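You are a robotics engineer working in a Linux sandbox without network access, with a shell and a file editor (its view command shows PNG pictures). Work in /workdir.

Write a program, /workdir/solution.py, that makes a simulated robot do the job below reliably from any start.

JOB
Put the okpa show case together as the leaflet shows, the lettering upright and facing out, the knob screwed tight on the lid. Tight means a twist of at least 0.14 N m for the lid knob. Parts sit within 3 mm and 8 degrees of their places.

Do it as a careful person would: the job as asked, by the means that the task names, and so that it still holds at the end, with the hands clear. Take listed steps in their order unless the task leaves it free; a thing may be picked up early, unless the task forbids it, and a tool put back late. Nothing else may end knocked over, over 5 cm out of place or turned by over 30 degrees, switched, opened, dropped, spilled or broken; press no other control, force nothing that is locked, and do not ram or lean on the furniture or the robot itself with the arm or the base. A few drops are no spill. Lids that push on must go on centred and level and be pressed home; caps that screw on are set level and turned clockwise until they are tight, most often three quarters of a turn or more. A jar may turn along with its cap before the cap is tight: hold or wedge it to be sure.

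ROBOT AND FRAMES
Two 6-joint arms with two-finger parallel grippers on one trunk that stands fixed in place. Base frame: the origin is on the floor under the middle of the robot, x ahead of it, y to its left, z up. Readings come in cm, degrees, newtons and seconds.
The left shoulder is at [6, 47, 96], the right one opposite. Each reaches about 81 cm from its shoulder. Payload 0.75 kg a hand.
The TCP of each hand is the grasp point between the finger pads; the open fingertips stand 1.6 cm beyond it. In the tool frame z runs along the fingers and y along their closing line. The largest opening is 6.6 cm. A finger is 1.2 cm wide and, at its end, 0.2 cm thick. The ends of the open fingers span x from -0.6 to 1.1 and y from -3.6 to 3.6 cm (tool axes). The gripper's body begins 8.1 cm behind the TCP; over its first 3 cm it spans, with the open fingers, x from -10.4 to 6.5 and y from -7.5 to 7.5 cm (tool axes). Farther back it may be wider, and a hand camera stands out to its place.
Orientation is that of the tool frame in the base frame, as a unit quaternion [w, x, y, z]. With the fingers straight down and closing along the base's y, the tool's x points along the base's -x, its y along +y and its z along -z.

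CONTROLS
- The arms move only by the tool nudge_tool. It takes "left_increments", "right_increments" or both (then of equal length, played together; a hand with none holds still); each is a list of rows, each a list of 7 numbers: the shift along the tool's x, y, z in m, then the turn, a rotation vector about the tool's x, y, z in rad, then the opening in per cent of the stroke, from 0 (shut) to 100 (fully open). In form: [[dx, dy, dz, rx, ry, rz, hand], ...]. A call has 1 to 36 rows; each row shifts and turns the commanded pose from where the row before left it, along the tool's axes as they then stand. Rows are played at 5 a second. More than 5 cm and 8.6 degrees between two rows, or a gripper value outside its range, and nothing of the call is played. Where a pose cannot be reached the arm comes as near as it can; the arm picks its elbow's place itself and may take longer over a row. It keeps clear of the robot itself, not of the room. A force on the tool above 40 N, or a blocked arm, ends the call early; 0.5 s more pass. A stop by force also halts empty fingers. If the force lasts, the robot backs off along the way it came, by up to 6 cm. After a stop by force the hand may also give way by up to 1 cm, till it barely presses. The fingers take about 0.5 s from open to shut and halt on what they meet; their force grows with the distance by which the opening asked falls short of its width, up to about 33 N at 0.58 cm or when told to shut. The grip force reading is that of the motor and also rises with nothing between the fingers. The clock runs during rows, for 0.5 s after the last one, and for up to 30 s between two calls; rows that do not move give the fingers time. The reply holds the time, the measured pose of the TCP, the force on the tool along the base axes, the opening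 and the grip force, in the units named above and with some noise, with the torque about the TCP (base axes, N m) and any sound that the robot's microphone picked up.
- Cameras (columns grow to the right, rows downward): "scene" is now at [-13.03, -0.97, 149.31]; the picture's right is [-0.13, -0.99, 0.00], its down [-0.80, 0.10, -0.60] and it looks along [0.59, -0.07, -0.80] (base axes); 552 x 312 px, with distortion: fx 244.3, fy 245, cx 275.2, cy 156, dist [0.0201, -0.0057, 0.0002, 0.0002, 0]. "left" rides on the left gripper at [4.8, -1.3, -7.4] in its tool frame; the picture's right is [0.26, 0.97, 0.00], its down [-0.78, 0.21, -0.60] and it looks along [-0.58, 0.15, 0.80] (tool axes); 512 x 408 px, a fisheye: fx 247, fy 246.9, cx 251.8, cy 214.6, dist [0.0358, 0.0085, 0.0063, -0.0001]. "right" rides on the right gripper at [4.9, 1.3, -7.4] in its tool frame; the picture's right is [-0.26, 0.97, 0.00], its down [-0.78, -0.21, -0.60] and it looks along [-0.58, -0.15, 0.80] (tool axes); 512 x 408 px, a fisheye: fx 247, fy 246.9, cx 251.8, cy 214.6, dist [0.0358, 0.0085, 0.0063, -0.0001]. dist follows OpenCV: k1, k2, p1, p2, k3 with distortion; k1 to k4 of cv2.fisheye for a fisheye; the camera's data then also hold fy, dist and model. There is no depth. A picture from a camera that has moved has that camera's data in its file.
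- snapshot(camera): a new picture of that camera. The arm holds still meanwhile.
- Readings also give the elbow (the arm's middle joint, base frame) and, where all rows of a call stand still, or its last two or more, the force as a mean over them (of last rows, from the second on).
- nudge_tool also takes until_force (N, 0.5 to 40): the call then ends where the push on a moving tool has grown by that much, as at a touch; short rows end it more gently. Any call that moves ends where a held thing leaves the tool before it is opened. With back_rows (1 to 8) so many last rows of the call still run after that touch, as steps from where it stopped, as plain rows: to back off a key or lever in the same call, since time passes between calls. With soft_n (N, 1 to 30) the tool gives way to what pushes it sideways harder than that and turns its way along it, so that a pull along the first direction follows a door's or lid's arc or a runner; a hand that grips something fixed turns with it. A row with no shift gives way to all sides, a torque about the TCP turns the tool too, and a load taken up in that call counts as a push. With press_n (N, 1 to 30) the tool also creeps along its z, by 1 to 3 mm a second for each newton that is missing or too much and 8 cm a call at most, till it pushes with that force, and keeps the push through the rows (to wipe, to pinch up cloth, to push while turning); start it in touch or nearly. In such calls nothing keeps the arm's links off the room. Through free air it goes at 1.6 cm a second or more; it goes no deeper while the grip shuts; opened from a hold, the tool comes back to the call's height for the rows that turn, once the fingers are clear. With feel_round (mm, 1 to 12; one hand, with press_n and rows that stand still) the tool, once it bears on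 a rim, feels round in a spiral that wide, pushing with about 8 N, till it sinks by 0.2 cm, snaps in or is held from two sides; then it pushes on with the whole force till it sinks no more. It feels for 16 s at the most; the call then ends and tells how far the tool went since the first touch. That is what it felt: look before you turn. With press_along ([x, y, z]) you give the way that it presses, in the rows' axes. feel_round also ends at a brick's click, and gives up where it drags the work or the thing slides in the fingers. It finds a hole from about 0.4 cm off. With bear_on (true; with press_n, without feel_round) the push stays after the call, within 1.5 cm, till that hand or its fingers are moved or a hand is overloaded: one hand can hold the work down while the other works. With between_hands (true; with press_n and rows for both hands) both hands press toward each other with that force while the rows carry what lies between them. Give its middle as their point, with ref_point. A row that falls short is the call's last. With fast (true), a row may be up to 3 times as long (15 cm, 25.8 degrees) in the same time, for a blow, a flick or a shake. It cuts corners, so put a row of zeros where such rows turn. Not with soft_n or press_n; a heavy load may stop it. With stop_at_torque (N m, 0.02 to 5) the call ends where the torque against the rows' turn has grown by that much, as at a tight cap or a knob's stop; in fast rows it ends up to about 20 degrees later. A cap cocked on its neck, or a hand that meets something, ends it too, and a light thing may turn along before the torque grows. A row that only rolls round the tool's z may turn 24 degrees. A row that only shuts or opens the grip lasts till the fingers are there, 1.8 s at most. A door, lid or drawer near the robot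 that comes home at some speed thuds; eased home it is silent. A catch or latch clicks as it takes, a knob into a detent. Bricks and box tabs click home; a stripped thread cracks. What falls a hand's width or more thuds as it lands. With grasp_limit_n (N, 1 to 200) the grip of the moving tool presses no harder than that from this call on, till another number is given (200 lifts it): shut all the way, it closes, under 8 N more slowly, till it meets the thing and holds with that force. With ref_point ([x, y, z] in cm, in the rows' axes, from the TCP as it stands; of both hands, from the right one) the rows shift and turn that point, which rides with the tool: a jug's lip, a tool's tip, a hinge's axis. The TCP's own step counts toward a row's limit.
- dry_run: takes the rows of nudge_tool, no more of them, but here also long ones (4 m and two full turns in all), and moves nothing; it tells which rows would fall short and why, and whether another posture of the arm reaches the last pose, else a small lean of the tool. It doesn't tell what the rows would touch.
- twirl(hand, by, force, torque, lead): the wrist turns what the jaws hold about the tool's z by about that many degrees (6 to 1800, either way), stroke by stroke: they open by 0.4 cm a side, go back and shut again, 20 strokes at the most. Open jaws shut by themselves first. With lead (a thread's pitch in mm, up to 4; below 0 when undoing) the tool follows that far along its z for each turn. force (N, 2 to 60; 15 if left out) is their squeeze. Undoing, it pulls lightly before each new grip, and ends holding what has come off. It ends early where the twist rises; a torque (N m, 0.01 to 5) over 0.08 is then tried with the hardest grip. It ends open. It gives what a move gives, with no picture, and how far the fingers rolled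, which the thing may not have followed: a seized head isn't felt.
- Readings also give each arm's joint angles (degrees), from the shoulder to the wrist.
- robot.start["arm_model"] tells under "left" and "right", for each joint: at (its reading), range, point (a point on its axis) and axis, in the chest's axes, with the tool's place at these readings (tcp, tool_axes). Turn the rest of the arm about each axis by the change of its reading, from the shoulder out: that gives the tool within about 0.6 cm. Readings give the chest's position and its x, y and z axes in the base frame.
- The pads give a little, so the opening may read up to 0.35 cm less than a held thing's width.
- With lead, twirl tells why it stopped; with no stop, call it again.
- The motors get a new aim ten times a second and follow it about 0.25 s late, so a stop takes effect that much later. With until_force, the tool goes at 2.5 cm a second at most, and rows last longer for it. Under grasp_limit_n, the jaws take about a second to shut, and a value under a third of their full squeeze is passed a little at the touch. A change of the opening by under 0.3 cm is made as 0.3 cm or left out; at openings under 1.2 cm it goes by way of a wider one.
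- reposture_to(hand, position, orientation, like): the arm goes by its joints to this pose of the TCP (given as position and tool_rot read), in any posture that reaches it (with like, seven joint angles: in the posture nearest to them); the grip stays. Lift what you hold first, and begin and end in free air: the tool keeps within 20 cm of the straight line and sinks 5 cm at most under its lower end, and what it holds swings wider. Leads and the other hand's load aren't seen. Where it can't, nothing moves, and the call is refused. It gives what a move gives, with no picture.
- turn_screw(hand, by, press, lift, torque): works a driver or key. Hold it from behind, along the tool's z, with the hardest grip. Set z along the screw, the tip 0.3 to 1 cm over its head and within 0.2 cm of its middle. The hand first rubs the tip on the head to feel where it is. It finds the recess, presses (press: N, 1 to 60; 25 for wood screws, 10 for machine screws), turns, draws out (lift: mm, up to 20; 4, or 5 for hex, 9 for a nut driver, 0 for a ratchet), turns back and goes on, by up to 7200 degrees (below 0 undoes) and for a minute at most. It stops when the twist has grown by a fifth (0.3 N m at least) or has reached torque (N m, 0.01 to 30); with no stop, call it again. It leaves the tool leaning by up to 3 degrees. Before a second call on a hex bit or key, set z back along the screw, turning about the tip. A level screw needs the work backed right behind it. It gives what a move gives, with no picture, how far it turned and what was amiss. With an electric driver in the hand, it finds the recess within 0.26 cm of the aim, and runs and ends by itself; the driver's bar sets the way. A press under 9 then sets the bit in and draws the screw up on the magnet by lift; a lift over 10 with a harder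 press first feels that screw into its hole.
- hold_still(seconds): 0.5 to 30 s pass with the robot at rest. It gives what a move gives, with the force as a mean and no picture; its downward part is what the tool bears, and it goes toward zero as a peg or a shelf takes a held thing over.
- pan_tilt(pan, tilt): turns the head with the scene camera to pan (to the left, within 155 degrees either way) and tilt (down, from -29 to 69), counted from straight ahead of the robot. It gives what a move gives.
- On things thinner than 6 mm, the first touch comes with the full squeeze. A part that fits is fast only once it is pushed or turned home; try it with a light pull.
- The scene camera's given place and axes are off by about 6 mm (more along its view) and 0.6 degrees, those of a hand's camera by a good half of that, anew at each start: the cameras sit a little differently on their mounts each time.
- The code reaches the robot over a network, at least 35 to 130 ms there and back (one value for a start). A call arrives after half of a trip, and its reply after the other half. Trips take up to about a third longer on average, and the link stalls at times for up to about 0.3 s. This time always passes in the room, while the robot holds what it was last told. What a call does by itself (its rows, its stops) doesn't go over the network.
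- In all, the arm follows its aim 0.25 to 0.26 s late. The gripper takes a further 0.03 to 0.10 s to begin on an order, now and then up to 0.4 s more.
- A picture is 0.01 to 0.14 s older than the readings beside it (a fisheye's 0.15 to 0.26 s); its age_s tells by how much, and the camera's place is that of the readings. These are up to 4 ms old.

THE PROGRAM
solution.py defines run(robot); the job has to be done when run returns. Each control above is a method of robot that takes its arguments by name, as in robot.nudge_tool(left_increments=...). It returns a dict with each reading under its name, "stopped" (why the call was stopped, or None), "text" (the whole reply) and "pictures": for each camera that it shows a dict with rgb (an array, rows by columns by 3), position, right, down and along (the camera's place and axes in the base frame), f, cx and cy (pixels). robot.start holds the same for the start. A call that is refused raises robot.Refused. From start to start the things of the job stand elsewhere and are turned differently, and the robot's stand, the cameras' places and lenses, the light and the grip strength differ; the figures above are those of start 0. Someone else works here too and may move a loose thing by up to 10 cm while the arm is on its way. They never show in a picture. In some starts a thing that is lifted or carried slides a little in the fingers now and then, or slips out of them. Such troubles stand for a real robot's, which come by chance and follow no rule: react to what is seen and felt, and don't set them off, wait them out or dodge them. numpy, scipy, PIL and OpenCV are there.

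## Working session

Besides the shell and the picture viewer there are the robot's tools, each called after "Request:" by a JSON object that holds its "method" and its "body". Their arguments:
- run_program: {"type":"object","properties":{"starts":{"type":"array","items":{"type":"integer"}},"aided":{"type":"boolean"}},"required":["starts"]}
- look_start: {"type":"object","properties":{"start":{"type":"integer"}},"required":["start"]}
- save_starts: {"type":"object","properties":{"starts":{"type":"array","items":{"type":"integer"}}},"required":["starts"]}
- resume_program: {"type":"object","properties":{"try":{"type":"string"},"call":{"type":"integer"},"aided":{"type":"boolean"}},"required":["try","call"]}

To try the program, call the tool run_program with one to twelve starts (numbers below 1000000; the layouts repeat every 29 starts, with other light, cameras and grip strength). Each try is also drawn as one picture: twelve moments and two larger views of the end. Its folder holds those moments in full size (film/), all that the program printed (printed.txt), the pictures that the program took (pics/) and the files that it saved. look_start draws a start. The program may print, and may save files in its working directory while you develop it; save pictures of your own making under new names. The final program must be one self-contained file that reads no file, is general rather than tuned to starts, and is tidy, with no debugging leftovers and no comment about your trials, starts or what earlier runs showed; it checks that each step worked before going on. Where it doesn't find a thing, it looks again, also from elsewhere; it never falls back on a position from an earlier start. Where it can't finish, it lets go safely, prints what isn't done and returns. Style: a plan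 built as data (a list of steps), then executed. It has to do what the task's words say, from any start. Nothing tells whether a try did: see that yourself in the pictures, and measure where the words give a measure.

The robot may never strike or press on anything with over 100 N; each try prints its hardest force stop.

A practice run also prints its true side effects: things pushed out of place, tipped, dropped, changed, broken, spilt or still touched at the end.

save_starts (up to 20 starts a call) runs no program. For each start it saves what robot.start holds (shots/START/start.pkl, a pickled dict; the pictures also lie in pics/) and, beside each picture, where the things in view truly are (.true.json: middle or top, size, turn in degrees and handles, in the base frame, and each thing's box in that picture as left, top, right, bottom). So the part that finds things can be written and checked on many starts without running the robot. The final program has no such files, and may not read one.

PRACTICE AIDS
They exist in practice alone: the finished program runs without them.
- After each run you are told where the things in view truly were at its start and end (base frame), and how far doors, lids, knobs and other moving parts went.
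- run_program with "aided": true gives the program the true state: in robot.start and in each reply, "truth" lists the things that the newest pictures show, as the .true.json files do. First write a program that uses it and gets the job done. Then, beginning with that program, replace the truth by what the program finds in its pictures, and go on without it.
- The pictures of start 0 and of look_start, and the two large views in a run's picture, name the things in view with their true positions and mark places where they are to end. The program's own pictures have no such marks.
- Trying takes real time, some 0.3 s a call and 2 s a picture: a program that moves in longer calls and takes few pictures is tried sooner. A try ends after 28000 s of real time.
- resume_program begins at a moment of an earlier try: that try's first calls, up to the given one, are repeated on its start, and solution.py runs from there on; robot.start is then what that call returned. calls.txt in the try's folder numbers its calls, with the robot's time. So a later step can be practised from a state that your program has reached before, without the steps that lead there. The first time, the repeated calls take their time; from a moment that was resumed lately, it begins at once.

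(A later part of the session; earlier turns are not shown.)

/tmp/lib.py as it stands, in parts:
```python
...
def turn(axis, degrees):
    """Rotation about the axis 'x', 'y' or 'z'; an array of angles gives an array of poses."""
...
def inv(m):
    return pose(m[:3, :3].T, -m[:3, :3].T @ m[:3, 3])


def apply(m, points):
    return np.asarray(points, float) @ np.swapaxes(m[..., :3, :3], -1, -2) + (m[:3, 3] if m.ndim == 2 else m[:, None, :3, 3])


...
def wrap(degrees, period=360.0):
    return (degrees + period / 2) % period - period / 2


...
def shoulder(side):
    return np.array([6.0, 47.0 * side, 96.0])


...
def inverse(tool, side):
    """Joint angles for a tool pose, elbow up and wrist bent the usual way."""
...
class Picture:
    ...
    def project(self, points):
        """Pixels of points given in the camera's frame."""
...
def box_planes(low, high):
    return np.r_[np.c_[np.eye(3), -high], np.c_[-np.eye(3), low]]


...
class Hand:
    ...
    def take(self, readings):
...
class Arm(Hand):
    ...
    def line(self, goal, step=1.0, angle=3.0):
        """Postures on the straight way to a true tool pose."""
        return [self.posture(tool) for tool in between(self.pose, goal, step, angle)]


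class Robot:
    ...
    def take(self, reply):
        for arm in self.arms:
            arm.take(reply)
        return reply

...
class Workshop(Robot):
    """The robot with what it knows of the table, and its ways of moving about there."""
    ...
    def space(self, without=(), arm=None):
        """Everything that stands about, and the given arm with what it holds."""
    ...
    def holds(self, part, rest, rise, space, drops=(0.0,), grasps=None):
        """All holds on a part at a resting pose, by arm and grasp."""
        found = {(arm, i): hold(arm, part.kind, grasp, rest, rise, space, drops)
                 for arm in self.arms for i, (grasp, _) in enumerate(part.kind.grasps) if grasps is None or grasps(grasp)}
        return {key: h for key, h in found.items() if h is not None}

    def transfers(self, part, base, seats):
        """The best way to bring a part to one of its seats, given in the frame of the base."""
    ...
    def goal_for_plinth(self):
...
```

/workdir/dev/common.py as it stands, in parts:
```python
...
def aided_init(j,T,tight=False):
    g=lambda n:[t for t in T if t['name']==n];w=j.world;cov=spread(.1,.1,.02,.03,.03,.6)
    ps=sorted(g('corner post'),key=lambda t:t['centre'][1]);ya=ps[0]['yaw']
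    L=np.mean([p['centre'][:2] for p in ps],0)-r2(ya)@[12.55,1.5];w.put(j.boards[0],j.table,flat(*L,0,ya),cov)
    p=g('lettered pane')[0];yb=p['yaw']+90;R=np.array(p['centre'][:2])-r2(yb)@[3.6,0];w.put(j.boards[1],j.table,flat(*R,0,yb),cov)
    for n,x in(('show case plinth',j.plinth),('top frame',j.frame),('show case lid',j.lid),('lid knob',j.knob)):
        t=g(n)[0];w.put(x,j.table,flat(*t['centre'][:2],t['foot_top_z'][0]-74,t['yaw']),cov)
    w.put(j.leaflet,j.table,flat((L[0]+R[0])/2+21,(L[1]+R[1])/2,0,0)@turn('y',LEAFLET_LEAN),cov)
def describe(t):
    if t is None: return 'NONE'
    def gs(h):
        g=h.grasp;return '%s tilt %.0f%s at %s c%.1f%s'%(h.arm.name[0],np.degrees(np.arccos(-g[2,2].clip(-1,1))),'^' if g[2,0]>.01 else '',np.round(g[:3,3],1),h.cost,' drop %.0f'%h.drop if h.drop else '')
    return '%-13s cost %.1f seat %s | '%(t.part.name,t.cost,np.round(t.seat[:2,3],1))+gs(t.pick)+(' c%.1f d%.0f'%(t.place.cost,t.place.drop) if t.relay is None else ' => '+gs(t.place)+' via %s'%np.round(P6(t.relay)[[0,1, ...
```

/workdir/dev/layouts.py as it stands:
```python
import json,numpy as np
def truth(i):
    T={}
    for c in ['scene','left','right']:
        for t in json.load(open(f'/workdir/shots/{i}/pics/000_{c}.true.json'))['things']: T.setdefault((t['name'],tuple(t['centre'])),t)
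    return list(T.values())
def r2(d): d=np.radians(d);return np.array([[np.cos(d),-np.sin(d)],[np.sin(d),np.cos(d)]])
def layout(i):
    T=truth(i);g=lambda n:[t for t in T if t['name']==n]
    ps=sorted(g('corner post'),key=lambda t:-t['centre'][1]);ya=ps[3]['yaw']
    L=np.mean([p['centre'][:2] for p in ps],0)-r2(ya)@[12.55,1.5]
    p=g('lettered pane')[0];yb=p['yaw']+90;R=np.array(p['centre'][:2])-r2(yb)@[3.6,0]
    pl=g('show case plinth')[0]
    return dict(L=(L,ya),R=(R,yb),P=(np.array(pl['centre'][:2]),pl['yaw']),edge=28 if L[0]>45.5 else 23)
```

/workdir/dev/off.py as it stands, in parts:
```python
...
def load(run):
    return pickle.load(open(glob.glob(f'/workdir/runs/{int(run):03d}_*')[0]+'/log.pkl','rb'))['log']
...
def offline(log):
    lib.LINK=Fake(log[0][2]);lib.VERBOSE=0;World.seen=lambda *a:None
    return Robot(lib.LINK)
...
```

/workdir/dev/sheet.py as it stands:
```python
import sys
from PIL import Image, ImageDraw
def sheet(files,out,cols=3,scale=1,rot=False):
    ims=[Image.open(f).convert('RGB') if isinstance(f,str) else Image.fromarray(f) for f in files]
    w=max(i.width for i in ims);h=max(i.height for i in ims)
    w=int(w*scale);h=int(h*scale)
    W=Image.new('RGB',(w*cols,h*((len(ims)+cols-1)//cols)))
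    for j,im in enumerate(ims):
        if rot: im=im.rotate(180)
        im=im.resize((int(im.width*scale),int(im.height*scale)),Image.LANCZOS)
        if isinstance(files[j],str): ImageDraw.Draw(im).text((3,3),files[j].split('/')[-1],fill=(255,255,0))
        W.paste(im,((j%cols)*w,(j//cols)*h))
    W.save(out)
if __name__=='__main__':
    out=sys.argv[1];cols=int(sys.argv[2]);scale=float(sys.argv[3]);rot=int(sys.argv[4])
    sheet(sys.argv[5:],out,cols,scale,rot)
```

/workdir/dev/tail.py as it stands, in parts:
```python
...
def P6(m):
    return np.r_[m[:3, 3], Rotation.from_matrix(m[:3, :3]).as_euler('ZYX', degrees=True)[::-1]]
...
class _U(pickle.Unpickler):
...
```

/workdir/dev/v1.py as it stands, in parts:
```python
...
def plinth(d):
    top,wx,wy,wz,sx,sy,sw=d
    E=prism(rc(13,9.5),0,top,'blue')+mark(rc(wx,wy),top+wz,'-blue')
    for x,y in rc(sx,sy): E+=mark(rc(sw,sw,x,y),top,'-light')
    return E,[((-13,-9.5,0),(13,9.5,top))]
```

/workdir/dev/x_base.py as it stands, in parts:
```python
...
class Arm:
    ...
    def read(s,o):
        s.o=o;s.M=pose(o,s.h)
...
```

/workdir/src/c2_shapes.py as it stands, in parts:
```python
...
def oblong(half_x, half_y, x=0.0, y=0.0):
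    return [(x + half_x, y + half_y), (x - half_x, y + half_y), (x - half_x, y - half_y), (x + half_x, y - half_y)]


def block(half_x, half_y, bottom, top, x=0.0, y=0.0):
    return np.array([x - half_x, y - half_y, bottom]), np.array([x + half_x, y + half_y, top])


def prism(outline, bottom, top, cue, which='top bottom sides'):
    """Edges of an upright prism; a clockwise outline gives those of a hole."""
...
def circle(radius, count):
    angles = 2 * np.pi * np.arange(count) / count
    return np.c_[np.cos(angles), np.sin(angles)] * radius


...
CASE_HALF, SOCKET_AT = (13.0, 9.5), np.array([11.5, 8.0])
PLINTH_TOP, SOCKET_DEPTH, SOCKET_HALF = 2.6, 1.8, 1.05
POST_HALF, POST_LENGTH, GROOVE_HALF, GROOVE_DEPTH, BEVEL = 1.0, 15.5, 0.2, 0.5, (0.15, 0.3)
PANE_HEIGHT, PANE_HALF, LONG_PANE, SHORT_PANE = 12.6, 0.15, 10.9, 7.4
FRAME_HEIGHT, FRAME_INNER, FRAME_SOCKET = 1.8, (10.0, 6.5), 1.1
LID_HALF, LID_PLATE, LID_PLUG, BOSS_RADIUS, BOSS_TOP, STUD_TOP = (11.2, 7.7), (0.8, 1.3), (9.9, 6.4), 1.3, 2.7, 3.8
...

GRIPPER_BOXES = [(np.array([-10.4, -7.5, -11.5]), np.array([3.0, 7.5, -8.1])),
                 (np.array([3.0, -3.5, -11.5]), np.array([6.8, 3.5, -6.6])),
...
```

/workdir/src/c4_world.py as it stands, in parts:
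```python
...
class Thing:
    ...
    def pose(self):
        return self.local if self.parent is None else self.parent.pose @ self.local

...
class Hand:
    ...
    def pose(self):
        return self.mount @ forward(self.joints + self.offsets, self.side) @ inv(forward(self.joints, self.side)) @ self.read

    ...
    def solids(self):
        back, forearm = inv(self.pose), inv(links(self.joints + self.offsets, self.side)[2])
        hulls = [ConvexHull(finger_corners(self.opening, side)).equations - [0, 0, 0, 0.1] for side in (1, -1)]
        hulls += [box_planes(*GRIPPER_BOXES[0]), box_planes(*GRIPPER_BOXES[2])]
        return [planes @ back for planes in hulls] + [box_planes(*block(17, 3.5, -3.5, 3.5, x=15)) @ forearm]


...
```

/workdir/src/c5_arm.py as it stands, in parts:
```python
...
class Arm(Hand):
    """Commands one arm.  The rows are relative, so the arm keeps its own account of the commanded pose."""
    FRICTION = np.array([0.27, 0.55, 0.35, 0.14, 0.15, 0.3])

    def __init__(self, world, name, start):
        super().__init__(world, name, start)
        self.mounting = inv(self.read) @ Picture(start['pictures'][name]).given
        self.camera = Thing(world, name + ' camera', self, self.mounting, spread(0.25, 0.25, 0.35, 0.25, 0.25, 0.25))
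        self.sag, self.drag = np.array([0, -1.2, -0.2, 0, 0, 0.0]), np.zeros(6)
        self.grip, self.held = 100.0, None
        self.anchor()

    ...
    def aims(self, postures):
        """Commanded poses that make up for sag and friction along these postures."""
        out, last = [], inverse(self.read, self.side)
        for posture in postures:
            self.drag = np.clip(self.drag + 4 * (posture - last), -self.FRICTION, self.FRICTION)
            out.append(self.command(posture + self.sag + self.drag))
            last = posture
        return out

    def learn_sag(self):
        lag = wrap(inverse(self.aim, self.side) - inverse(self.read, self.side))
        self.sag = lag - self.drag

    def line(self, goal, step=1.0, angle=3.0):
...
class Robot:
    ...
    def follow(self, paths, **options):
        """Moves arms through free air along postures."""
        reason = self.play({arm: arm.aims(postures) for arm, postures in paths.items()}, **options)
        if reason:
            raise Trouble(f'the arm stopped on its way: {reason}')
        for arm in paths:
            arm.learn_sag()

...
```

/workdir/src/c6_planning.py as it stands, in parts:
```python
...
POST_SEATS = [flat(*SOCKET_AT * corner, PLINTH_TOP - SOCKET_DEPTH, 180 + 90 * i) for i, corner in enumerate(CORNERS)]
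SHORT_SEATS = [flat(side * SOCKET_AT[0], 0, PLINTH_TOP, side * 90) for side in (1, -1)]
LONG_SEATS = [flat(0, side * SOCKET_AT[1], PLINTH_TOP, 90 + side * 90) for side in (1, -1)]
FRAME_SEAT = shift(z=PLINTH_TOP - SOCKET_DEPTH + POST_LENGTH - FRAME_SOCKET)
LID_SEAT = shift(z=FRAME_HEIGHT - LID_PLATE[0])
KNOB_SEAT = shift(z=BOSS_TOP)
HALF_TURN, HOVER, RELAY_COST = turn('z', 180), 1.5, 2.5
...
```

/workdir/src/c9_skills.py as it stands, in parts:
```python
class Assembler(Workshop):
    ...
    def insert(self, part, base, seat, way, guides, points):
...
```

```bash
cd /workdir; cat > dev/c1.py <<'E'
import pickle,numpy as np,cv2
np.set_printoptions(precision=2,suppress=True,linewidth=200)
img=np.full((4*220,4*300,3),255,np.uint8)
for r,run in enumerate(('010_start1','010_start3')):
    out=pickle.load(open(f'runs/{run}/out.pkl','rb'))
    D=np.array([o[0] for o in out]);Q=np.array([o[1] for o in out])
    print(run,'still');print(Q[:6].reshape(6,12))
    for a in range(2):
        for k,ax in enumerate((0,1,2,4)):
            s=slice(6+48*k-1,6+48*(k+1));d=D[s,ax];q=Q[s,a,ax]
            ox,oy=k*300+150,(r*2+a)*220+110
            cv2.line(img,(ox-140,oy),(ox+140,oy),(200,200,200));cv2.line(img,(ox,oy-100),(ox,oy+100),(200,200,200))
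            for v in(-1,1): cv2.line(img,(ox-140,oy+v*45),(ox+140,oy+v*45),(230,230,230))
            m=np.mean(q-d)
            pts=np.c_[ox+d*70,oy-(q-m)*45].astype(int)
            cv2.polylines(img,[pts],False,(255,0,0))
            for p in pts: cv2.circle(img,tuple(map(int,p)),2,(0,0,255),-1)
            cv2.putText(img,f'j{ax} m{m:.2f}',(ox-140,oy-90),0,.5,(0,0,0))
            if r==0 and a==0: print(ax,np.round(q-d,2).tolist())
cv2.imwrite('pics/a.png',img)
E
python3 dev/c1.py
```

```text
010_start1 still
[[ 0.17  1.6   0.28  0.53 -0.13  0.23 -0.4   0.73 -0.09  0.17  0.31  0.24]
 [ 0.17  1.59  0.27  0.54 -0.11  0.22 -0.41  0.72 -0.04  0.2   0.25  0.11]
 [ 0.16  1.57  0.29  0.54 -0.12  0.21 -0.37  0.71  0.    0.16  0.24  0.18]
 [ 0.19  1.61  0.17  0.56 -0.03  0.21 -0.36  0.71  0.03  0.14  0.22  0.21]
 [ 0.18  1.6   0.19  0.56 -0.04  0.2  -0.38  0.74 -0.02  0.29  0.3   0.07]
 [ 0.18  1.59  0.18  0.57 -0.03  0.19 -0.37  0.75  0.01  0.27  0.27  0.11]]
0 [0.18, 0.08, -0.02, -0.07, -0.2, -0.3, -0.25, -0.24, -0.33, -0.28, -0.28, -0.2, -0.12, 0.02, 0.16, 0.26, 0.27, 0.19, 0.31, 0.29, 0.29, 0.45, 0.37, 0.29, 0.22, 0.18, 0.2, 0.34, 0.29, 0.22, 0.19, 0.15, 0.16, 0.22, 0.22, 0.21, 0.23, 0.08, -0.03, -0.09, -0.15, -0.23, -0.25, -0.24, -0.21, -0.29, -0.19, -0.24, -0.34]
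1 [1.17, 1.01, 0.87, 0.76, 0.57, 0.48, 0.32, 0.34, 0.43, 0.3, 0.34, 0.36, 0.3, 0.46, 0.62, 0.76, 0.93, 1.06, 1.18, 1.34, 1.46, 1.65, 1.72, 1.86, 1.77, 1.76, 1.85, 1.7, 1.68, 1.84, 1.66, 1.59, 1.62, 1.76, 1.78, 1.63, 1.64, 1.49, 1.3, 1.16, 1.02, 0.87, 0.71, 0.52, 0.37, 0.28, 0.15, 0.14, 0.5]
2 [0.81, 0.75, 0.74, 0.86, 0.63, 0.64, 0.64, 0.59, 0.55, 0.57, 0.56, 0.51, 0.75, 0.84, 0.96, 1.09, 1.08, 1.04, 1.05, 1.14, 1.15, 0.95, 0.99, 1.23, 1.16, 1.25, 1.35, 0.94, 1.1, 1.27, 1.26, 1.42, 1.5, 1.54, 1.4, 1.4, 1.54, 1.36, 1.19, 1.05, 0.84, 0.78, 0.62, 0.89, 0.69, 0.65, 0.79, 0.94, 0.92]
4 [-0.15, -0.27, -0.39, -0.03, -0.15, -0.26, -0.37, -0.55, -0.24, -0.34, 0.22, 0.11, 0.03, 0.13, 0.23, 0.32, 0.52, 0.64, -0.13, 0.37, 0.49, 0.57, -0.31, -0.23, -0.13, -0.03, 0.07, 0.48, 0.61, 0.67, 0.11, 0.21, 0.35, 0.27, 0.38, 0.42, 0.54, 0.21, 0.13, -0.23, -0.34, -0.07, -0.08, -0.18, -0.3, -0.07, -0.19, -0.29, -0.39]
010_start3 still
[[ 0.49  1.27  0.22  0.05  0.3   0.51  0.04  0.8   0.09 -0.1   0.17  0.56]
 [ 0.46  1.28  0.25  0.05  0.25  0.49  0.02  0.84  0.03  0.06  0.25  0.42]
 [ 0.45  1.25  0.26  0.06  0.26  0.47  0.07  0.86  0.02 -0.09  0.35  0.55]
 [ 0.44  1.24  0.28  0.06  0.25  0.46  0.08  0.86  0.06 -0.12  0.31  0.59]
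 [ 0.43  1.22  0.29  0.07  0.26  0.44  0.08  0.85  0.11 -0.14  0.27  0.61]
 [ 0.42  1.2   0.3   0.08  0.26  0.43  0.09  0.85  0.14 -0.15  0.25  0.64]]
```

View /workdir/pics/a.png

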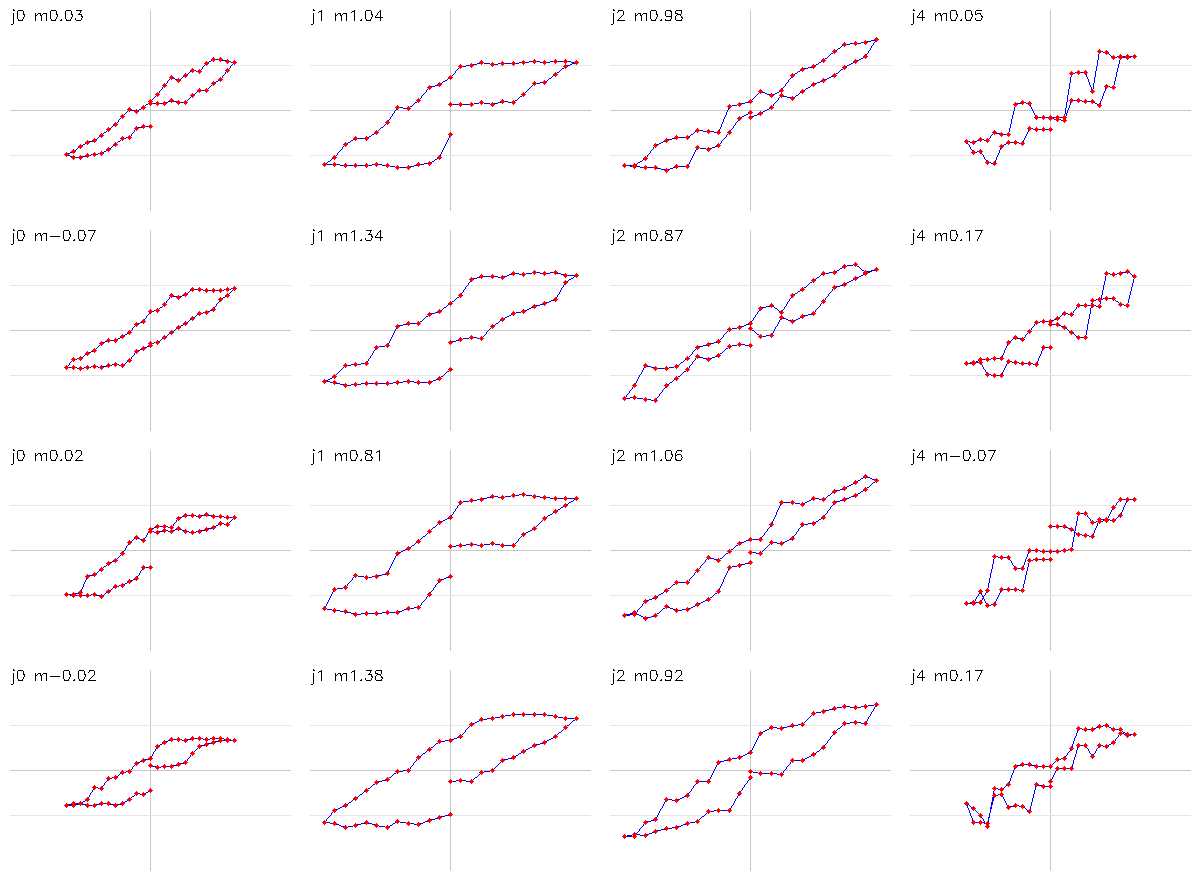

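```bash
cd /workdir; cat > dev/c2.py <<'E'
import pickle,numpy as np,cv2
np.set_printoptions(precision=2,suppress=True,linewidth=200)
img=np.full((4*200,1200,3),255,np.uint8)
cols=[(255,0,0),(0,0,255),(0,160,0),(200,0,200),(0,0,0),(0,180,255)]
for r,run in enumerate(('010_start1','010_start3')):
    out=pickle.load(open(f'runs/{run}/out.pkl','rb'))
    D=np.array([o[0] for o in out]);Q=np.array([o[1] for o in out])
    for a in range(2):
        L=Q[:,a]-D
        print(run,a)
        for k,ax in enumerate((0,1,2,4)):
            s=slice(6+48*k,6+48*(k+1));print('  ramp',ax,'step sd',np.diff(Q[s,a],axis=0).std(0),'mean',L[s].mean(0),'sd',L[s].std(0))
        for j in range(6):
            cv2.polylines(img,[np.c_[np.arange(len(L))*6,(r*2+a)*200+140-L[:,j]*60].astype(int)],False,cols[j])
cv2.imwrite('pics/a.png',img)
E
python3 dev/c2.py
```

```text
010_start1 0
  ramp 0 step sd [0.11 0.04 0.09 0.19 0.17 0.19] mean [0.03 1.3  0.4  0.17 0.03 0.11] sd [0.23 0.11 0.12 0.26 0.22 0.28]
  ramp 1 step sd [0.06 0.14 0.07 0.25 0.25 0.27] mean [ 0.03  1.04  0.53 -0.06 -0.08  0.36] sd [0.06 0.58 0.21 0.24 0.22 0.26]
  ramp 2 step sd [0.03 0.03 0.18 0.23 0.25 0.21] mean [ 0.13  0.52  0.98 -0.17 -0.06  0.5 ] sd [0.05 0.03 0.29 0.22 0.27 0.2 ]
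  ramp 4 step sd [0.03 0.02 0.05 0.12 0.28 0.12] mean [ 0.24  0.48  0.99 -0.3   0.05  0.58] sd [0.03 0.03 0.06 0.2  0.33 0.2 ]
010_start1 1
  ramp 0 step sd [0.1  0.04 0.07 0.2  0.12 0.16] mean [-0.07  0.98  0.26  0.05  0.08  0.06] sd [0.32 0.09 0.1  0.2  0.17 0.17]
  ramp 1 step sd [0.03 0.14 0.07 0.19 0.21 0.18] mean [-0.2   1.34  0.43 -0.06 -0.01  0.14] sd [0.06 0.58 0.19 0.19 0.21 0.22]
  ramp 2 step sd [0.03 0.04 0.19 0.21 0.23 0.15] mean [-0.03  0.71  0.87 -0.07  0.01  0.3 ] sd [0.04 0.05 0.29 0.23 0.22 0.21]
  ramp 4 step sd [0.03 0.02 0.05 0.16 0.22 0.17] mean [ 0.09  0.73  0.85 -0.19  0.17  0.35] sd [0.03 0.03 0.1  0.19 0.31 0.19]
010_start3 0
  ramp 0 step sd [0.1  0.02 0.06 0.23 0.18 0.2 ] mean [0.01 1.   0.5  0.12 0.13 0.01] sd [0.3  0.08 0.13 0.26 0.18 0.27]
  ramp 1 step sd [0.04 0.15 0.09 0.22 0.24 0.23] mean [-0.2   0.81  0.85  0.02 -0.19  0.17] sd [0.08 0.57 0.21 0.27 0.26 0.29]
  ramp 2 step sd [0.04 0.03 0.18 0.2  0.21 0.19] mean [-0.01  0.27  1.06 -0.03 -0.09  0.23] sd [0.03 0.04 0.28 0.21 0.22 0.26]
  ramp 4 step sd [0.02 0.02 0.06 0.17 0.24 0.12] mean [ 0.06  0.25  1.07  0.   -0.08  0.26] sd [0.03 0.04 0.11 0.2  0.25 0.17]
010_start3 1
  ramp 0 step sd [0.09 0.02 0.05 0.27 0.13 0.23] mean [-0.02  1.01  0.26  0.03  0.25  0.11] sd [0.31 0.07 0.11 0.27 0.17 0.29]
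  ramp 1 step sd [0.03 0.13 0.08 0.15 0.23 0.14] mean [-0.25  1.39  0.45 -0.04  0.01  0.23] sd [0.1  0.61 0.21 0.21 0.24 0.17]
  ramp 2 step sd [0.03 0.04 0.19 0.19 0.22 0.18] mean [ 0.01  0.76  0.92 -0.17  0.06  0.39] sd [0.06 0.07 0.39 0.21 0.21 0.21]
  ramp 4 step sd [0.03 0.02 0.06 0.22 0.24 0.15] mean [ 0.09  0.77  0.86 -0.01  0.17  0.25] sd [0.04 0.03 0.06 0.24 0.3  0.17]
```

View /workdir/pics/a.png

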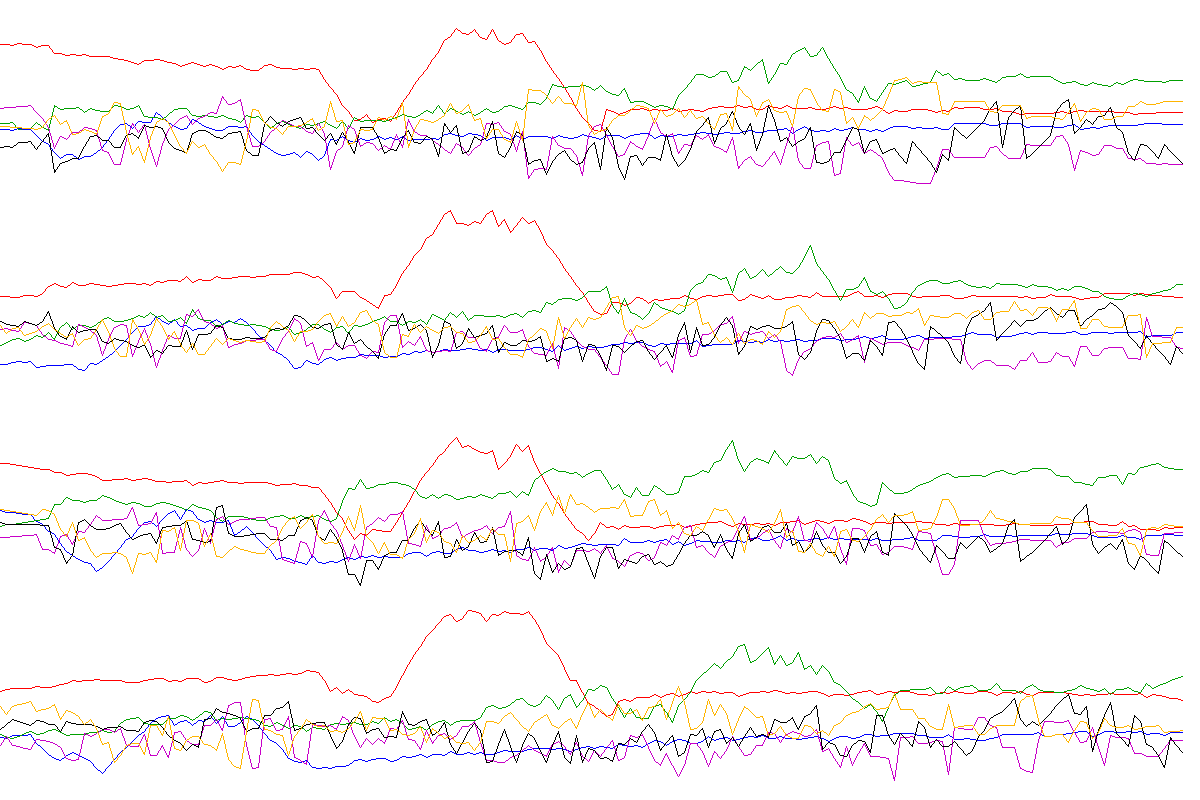

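```bash
cd /workdir; cat > dev/c3.py <<'E'
import sys;sys.path.insert(0,'/workdir/dev')
from off import *
log=load(9);offline(log)
import types
j=lib._U(open('runs/009_start1/state43.pkl','rb')).load()
B=[((-2.8,-7.5,-11.0),(2.8,7.5,-8.1)),((2.8,-2.6,-11.0),(6.6,2.6,-6.8)),((-10.4,-2.6,-15),(-2.8,2.6,-8.6)),((-3.5,-3.5,-22),(3.5,3.5,-11))]
ims=[]
for n in (17,21,25):
    k=n
    while log[k][0]=='snapshot':k-=1
    for a in j.arms: a.joints=None;a.take(log[k][2])
    pic=Picture(log[n][2]['pictures']['right']);im=cv2.resize(pic.rgb.astype(np.uint8),None,fx=2,fy=2,interpolation=cv2.INTER_CUBIC)
    M=inv(j.right.camera.pose)@j.left.pose
    for (lo,hi),col in zip(B,((255,0,0),(0,255,0),(255,255,0),(0,255,255))):
        for e in prism(oblong((hi[0]-lo[0])/2,(hi[1]-lo[1])/2,(hi[0]+lo[0])/2,(hi[1]+lo[1])/2),lo[2],hi[2],'any'):
            cv2.polylines(im,[(pic.project(apply(M,np.linspace(e.start,e.end,8)))*2).astype(int)],False,col,1)
    c=(pic.project(apply(M,[[0,0,-9]]))[0]*2).astype(int);x0=np.clip(c[0]-220,0,1024-440);y0=np.clip(c[1]-220,0,816-440)
    ims.append(im[y0:y0+440,x0:x0+440][::-1,::-1].copy())
sheet(ims,'/workdir/pics/a.png',3,1)
E
python3 dev/c3.py
```

```text
(no output)
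```

View /workdir/pics/a.png

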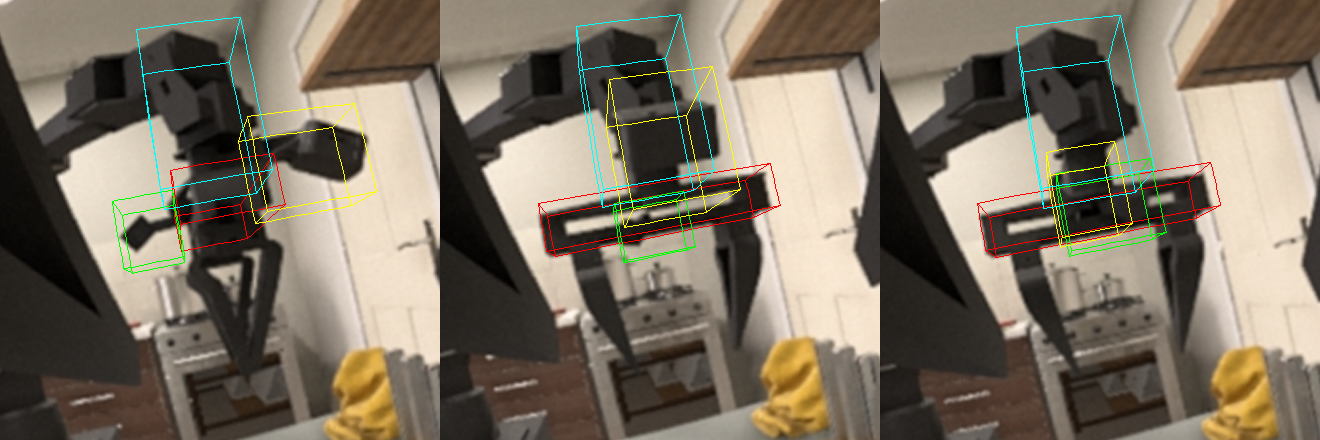

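```bash
cd /workdir; grep -v "see " runs/009_start1/printed.txt | cut -c1-220 | head -60
```

```text
plinth [  36.65   -6.     74.06    0.      0.   -179.67] [ 37.18  -6.26  74.06   0.     0.01 179.61]
CHECKPOINT 43
post          cost 6.3 seat [-11.5   8. ] | l tilt 20 at [ 0.   0.  13.5] c0.0 => r tilt 70 at [0. 0. 8.] c0.3 via [  30.    9. -140.]
  at grasp [ 0.09  0.03 -0.02 -0.26 -0.19 -0.13] [0.12 0.08 0.17 0.23 0.22 0.51]
  in hand [ 0.09 -0.01  0.14  0.32  0.03  0.11] [0.04 0.02 0.16 0.17 0.14 0.41] 1.95
  over [  1.71   2.83   0.83  16.38  50.64 138.24] [0.08 0.17 0.06 0.72 0.32 0.52]
  over [  1.66   2.81   0.86  16.51  50.7  138.15] [0.08 0.17 0.05 0.71 0.32 0.52]
  at [  1.66   2.8    0.86  16.54  50.68 138.31] [-2.5 -1.1  0. ]
  at [  1.64   2.79   0.88  16.54  50.67 138.3 ] [-3.3 -2.4  1. ]
  end [  1.59   2.79   0.89  16.66  50.69 138.12] [ 7.1  4.2 -1.4]
  left [0. 0. 0. 0. 0. 0.] [0.06 0.06 0.15 0.5  0.5  1.  ]
  truth [([53.7, 13.6, 82.6], -5.0, 0, [74.9, 90.4])] [ 48.66 -14.34  74.82   0.02   0.01  89.69]
CHECKPOINT 66
post          cost 0.7 seat [11.5  8. ] | l tilt 30 at [ 0.   0.  13.5] c0.0 c0.0 d0
  at grasp [ 0.05 -0.09  0.06  0.08  0.23  0.39] [0.16 0.11 0.12 0.26 0.2  0.47]
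  in hand [0.01 0.02 0.1  0.56 0.44 0.25] [0.04 0.02 0.08 0.19 0.16 0.34] 1.91
  over [ 0.2  -0.24  3.87 -0.67 -0.26 -0.09] [0.01 0.02 0.02 0.14 0.08 0.29]
  over [ 0.13  0.02  2.73 -0.16 -0.31 -0.03] [0.01 0.02 0.02 0.12 0.06 0.22]
  at [-0.06  0.11  2.18  0.2   0.2   0.01] [0.3 0.5 0.6]
  at [-0.02 -0.03  1.18  0.19  0.25  0.26] [-0.4 -1.3  1.5]
  end [-0.03 -0.14 -0.14 -0.12  0.21  0.15] [0.1 1.5 4.4]
  left [-0.03  0.01 -0.16  0.04  0.03  0.07] [0.02 0.05 0.03 0.23 0.1  0.37]
  truth [([25.6, -14.1, 82.3], 0.0, 0, [74.6, 90.1])] [ 25.58 -14.17  74.68   0.03   0.04  -0.29]
CHECKPOINT 89
post          cost 0.7 seat [-11.5  -8. ] | l tilt 30 at [ 0.   0.  13.5] c0.0 c0.0 d0
  at grasp [ 0.04  0.03 -0.03  0.24 -0.19 -0.06] [0.16 0.06 0.12 0.26 0.21 0.43]
  in hand [-0.01  0.02  0.    0.28  0.31  0.01] [0.04 0.02 0.08 0.18 0.16 0.35] 1.95
  over [-0.22  0.3   3.95  0.35  0.5   0.34] [0.02 0.01 0.03 0.08 0.16 0.27]
  over [-0.01  0.05  2.25  0.37 -0.08  0.16] [0.02 0.01 0.02 0.06 0.13 0.22]
  at [-0.05 -0.17  2.54 -0.17 -0.07 -0.15] [-3.7  4.8 -0.8]
  at [-0.33  0.39  1.91  0.51  0.94 -0.03] [ 0.7 -1.8  7.2]
  end [-1.18  0.67  1.9   1.56  2.33 -0.17] [-1.2  1.  12.7]
  left [0. 0. 0. 0. 0. 0.] [0.06 0.06 0.15 0.5  0.5  1.  ]
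  truth [([49.0, 9.7, 76.8], 180.0, 97, [74.9, 78.7])] [ 48.7    1.62  74.79   0.01  -0.   179.4 ]
CHECKPOINT 112
post          cost 0.0 seat [11.5 -8. ] | l tilt 0 at [ 0.  0. 11.] c0.0 c0.0 d0
  at grasp [ 0.06  0.02  0.03  0.09  0.2  -0.04] [0.17 0.07 0.08 0.14 0.16 0.5 ]
  in hand [ 0.07 -0.02  0.06 -0.29  0.27  0.12] [0.03 0.01 0.06 0.08 0.08 0.29] 1.91
  over [ 0.11  0.31  3.71  0.02 -0.27 -0.43] [0.02 0.02 0.03 0.08 0.09 0.22]
  over [ 0.28  0.03  2.89  0.24 -0.48 -0.19] [0.02 0.02 0.03 0.07 0.07 0.18]
  at [-0.09  0.04  2.08  0.32  0.25 -0.05] [-0.2  1.5  0.8]
  at [ 0.04  0.02  1.14 -0.08 -0.15  0.31] [-0.6 -0.2  0.2]
  end [ 0.02 -0.01 -0.15 -0.23  0.01  0.24] [-0.3 -0.4  6.6]
  left [ 0.01  0.05 -0.18 -0.09  0.11  0.8 ] [0.04 0.03 0.03 0.12 0.15 0.41]
  truth [([25.8, 1.9, 82.3], -90.0, 0, [74.6, 90.1])] [ 25.78   1.8   74.59  -0.09   0.1  -89.54]
CHECKPOINT 135
```

```bash
cd /workdir; python3 - <<'E'
import re
def sub(f,a,b,n=1):
    s=open(f).read();assert a in s,(f,a);open(f,'w').write(s.replace(a,b) if n==0 else s.replace(a,b,n))
sub('src/c2_shapes.py','2.6, 1.8, 1.05','2.6, 2.0, 1.05')
sub('src/c2_shapes.py','1.8, (10.0, 6.5), 1.1','1.8, (10.0, 6.5), 0.9')
s=open('src/c2_shapes.py').read();i=s.index('GRIPPER_BOXES = ')
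open('src/c2_shapes.py','w').write(s[:i]+'''CAMERA_BOX = block(2.0, 2.6, -11.0, -6.6, x=4.8)
BODY_BOXES = [block(2.8, 7.5, -11.0, -8.1), block(3.9, 2.6, -15.2, -9.8, x=-6.7), block(4.0, 4.0, -22.0, -11.0)]
GRIPPER_BOXES = [CAMERA_BOX, *BODY_BOXES]


''')
sub('src/c4_world.py',"[box_planes(*GRIPPER_BOXES[0]), box_planes(*GRIPPER_BOXES[2])]","[box_planes(*box) for box in BODY_BOXES]")
sub('src/c5_arm.py',"    FRICTION = np.array([0.27, 0.55, 0.35, 0.14, 0.15, 0.3])","    FRICTION, LEARNING = np.array([0.26, 0.66, 0.36, 0.06, 0.06, 0.12]), np.array([0.5, 0.5, 0.5, 0.3, 0.3, 0.3])")
sub('src/c5_arm.py',"self.drag + 4 * (posture - last)","self.drag + 5 * (posture - last)")
sub('src/c5_arm.py','''    def learn_sag(self):
        lag = wrap(inverse(self.aim, self.side) - inverse(self.read, self.side))
        self.sag = lag - self.drag
''','''    def learn_sag(self, travel):
        """After a move through free air, splits each joint's lag into sag and friction."""
        lag = wrap(inverse(self.aim, self.side) - inverse(self.read, self.side))
        self.sag += self.LEARNING * (1 + min(travel / 10, 1)) * (lag - self.drag - self.sag)
        self.sag[:3] = np.clip(self.sag, lag - self.FRICTION, lag + self.FRICTION)[:3]
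        self.drag = np.clip(lag - self.sag, -self.FRICTION, self.FRICTION)
''')
sub('src/c5_arm.py','''        for arm in paths:
            arm.learn_sag()''','''        for arm, postures in paths.items():
            arm.learn_sag(np.ptp(postures, axis=0).max())''')
sub('src/c5_arm.py',"np.array([0, -1.2, -0.2, 0, 0, 0.0])","np.array([0, -1.1, -0.5, 0, 0, 0.0])")
E
cat > dev/b8.py <<'E'
import sys,time;sys.path.insert(0,'/workdir/dev')
from off import *
from layouts import truth
for i in map(int,sys.argv[1:]):
    t0=time.time();s=pickle.load(open(f'shots/{i}/start.pkl','rb'));offline([(0,0,s)]);j=Workshop(lib.LINK);aided_init(j,truth(i));w=j.world
    g=j.goal_for_plinth();print('==',i,P6(j.plinth.pose)[[0,1,5]],'->',P6(g)[[0,1,5]],end=' ');j.plinth.local=inv(j.table.pose)@g
    def do(opts,base):
        t=min([o for o in opts if o],key=lambda o:o.cost,default=None)
        if os.environ.get('V'): print('\n  ',describe(t),end='')
        else: print('NONE' if t is None else '%s%.1f%s'%(t.part.name[0],t.cost,'R' if t.relay is not None else ''),end=' ')
        if t: t.part.parent=base;t.part.local=t.seat;t.part.seat=t.seat
        return t
    far=lambda seats,side:sorted(seats,key=lambda s:-np.linalg.norm((g@s)[:3,3]-shoulder(side)))
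    for seat in far(POST_SEATS,1): do([j.transfers(p,j.plinth,[seat]) for p in j.posts if p.seat is None],j.plinth)
    for p,seat in zip(j.short_panes,far(SHORT_SEATS,-1)): do([j.transfers(p,j.plinth,[seat,seat@HALF_TURN])],j.plinth)
    a=j.transfers(j.lettered,j.plinth,LONG_SEATS);o=[s for s in LONG_SEATS if a is None or s is not a.seat][0]
    do([j.transfers(j.plain,j.plinth,[o,o@HALF_TURN])],j.plinth)
    if a: do([j.transfers(j.lettered,j.plinth,[a.seat])],j.plinth)
    else: print('NONE')
    do([j.transfers(j.frame,j.plinth,[FRAME_SEAT,FRAME_SEAT@HALF_TURN])],j.plinth);j.frame.parent=j.plinth;j.frame.local=FRAME_SEAT
    do([j.transfers(j.lid,j.frame,[LID_SEAT,LID_SEAT@HALF_TURN])],j.frame);j.lid.parent=j.frame;j.lid.local=LID_SEAT
    do([j.transfers(j.knob,j.lid,[KNOB_SEAT@turn('z',a) for a in range(0,360,72)])],j.lid)
    sp=j.space([j.knob]);up=lambda g:g[2,2]<-.999
    H=j.holds(j.knob,j.lid.pose@KNOB_SEAT,2.6,sp,grasps=up)
    print('screw',{a.name[0]:round(float(min([h.cost for k,h in H.items() if k[0] is a],default=99)),1) for a in j.arms},' t %.0f'%(time.time()-t0),flush=True)
E
export OMP_NUM_THREADS=1 OPENBLAS_NUM_THREADS=1; python3 dev/b8.py 0 > /dev/null; (python3 dev/b8.py 0 1 2 3 4 5 6 7 > /tmp/p1 2>&1 & sleep 2; python3 dev/b8.py 8 9 10 11 12 13 14 15 > /tmp/p2 2>&1; wait); cat /tmp/p1 /tmp/p2
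```

```text
== 0 [ 51.9   1.2 -93. ] -> [ 39.54   4.   -93.  ] p2.9 p0.4 p0.0 p0.1 NONE s0.3 NONE l0.8 t0.5 l0.3 k0.5 screw {'l': 0.6, 'r': 99.0}  t 31
== 1 [  39.5   -6.9 -180. ] -> [  36.71   -7.   -180.  ] p6.0R p0.8 p0.8 p0.0 s1.4 s0.2 p1.0 l0.0 t0.6 l0.0 k1.0 screw {'l': 99.0, 'r': 0.0}  t 40
== 2 [37.9  4.2 85. ] -> [35.5  5.  89. ] p1.1 p0.1 p0.0 p0.0 NONE s0.2 p1.9 l0.7 t0.5 l0.2 k0.4 screw {'l': 0.0, 'r': 99.0}  t 32
== 3 [  45.9   -9.6 -176. ] -> [  37.67   -8.   -180.  ] p4.9R p1.1 p1.1 p0.1 s1.4 s0.2 p0.8 l0.0 t0.7 l0.0 NONE screw {'l': 99.0, 'r': 0.0}  t 35
== 4 [  48.7    7.  -105. ] -> [ 37.99   7.   -93.  ] p1.1 p0.1 p0.0 p0.0 NONE s0.5 NONE l1.1 t0.5 l0.6 k0.4 screw {'l': 0.0, 'r': 99.0}  t 30
== 5 [ 44.5  -0.8 -16. ] -> [41.7  5.   0. ] p3.2 p0.1 p0.0 p0.1 s5.7R s0.8 p4.2R l0.6 t0.5 l0.6 k0.5 screw {'l': 1.3, 'r': 99.0}  t 26
== 6 [ 55.2  -4.4 -91. ] -> [ 40.5  -7.  -87. ] p7.6R p7.9R p0.2 p0.1 NONE s0.2 p1.0 l0.2 t0.9 l0.0 k1.0 screw {'l': 99.0, 'r': 0.0}  t 40
== 7 [ 51.7   2.3 178. ] -> [ 42.19  -6.   178.  ] p6.6R p1.4 p1.1 p0.1 s3.7 s0.2 p2.8 l0.0 t0.9 l0.1 k1.0 screw {'l': 99.0, 'r': 0.8}  t 30
== 8 [ 49.1  -4.5 180. ] -> [ 42.39 -10.   180.  ] p7.3R p2.5 p2.4 p0.2 s2.8 s0.2 p0.9 l0.0 t1.5 l0.0 NONE screw {'l': 99.0, 'r': 0.0}  t 32
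== 9 [ 46.5   7.9 174. ] -> [  39.72    8.   -170.  ] p1.0 p0.0 p0.0 p0.0 NONE s0.8 NONE l1.5 t0.5 l0.6 k1.5 screw {'l': 0.0, 'r': 99.0}  t 30
== 10 [  42.5    1.2 -169. ] -> [  37.84    7.   -177.  ] p1.1 p0.0 p0.0 p0.0 s5.4R s0.8 NONE l0.5 t0.5 l0.6 k0.4 screw {'l': 0.0, 'r': 99.0}  t 32
== 11 [ 47.4   4.  -89. ] -> [ 38.67   5.   -93.  ] p2.0 p0.2 p0.0 p0.1 NONE s0.3 p2.7 l0.8 t0.5 l0.4 k0.4 screw {'l': 0.0, 'r': 99.0}  t 30
== 12 [ 41.9 -12.6 -98. ] -> [ 33.47  -9.   -90.  ] p5.0R p1.9 p0.2 p0.0 s1.6 s0.2 p0.1 l0.0 t0.9 l0.0 k0.7 screw {'l': 99.0, 'r': 0.0}  t 41
== 13 [47.4  4.2 81. ] -> [34.74  5.   89.  ] p1.1 p0.1 p0.0 p0.0 NONE s0.2 p1.7 l0.6 t0.5 l0.2 k0.4 screw {'l': 0.0, 'r': 99.0}  t 33
== 14 [44.7  8.1  0. ] -> [42.24 10.    0.  ] p1.7 p0.0 p0.0 p0.1 s5.6R s1.5 NONE l2.3 t0.5 l1.0 k0.4 screw {'l': 0.0, 'r': 99.0}  t 25
== 15 [ 40.3  -6.7 -16. ] -> [38.55 -8.    0.  ] p6.8R p0.8 p1.0 p0.1 s1.5 s0.2 p0.9 l0.0 t0.8 l0.0 k1.2 screw {'l': 99.0, 'r': 0.0}  t 36
```

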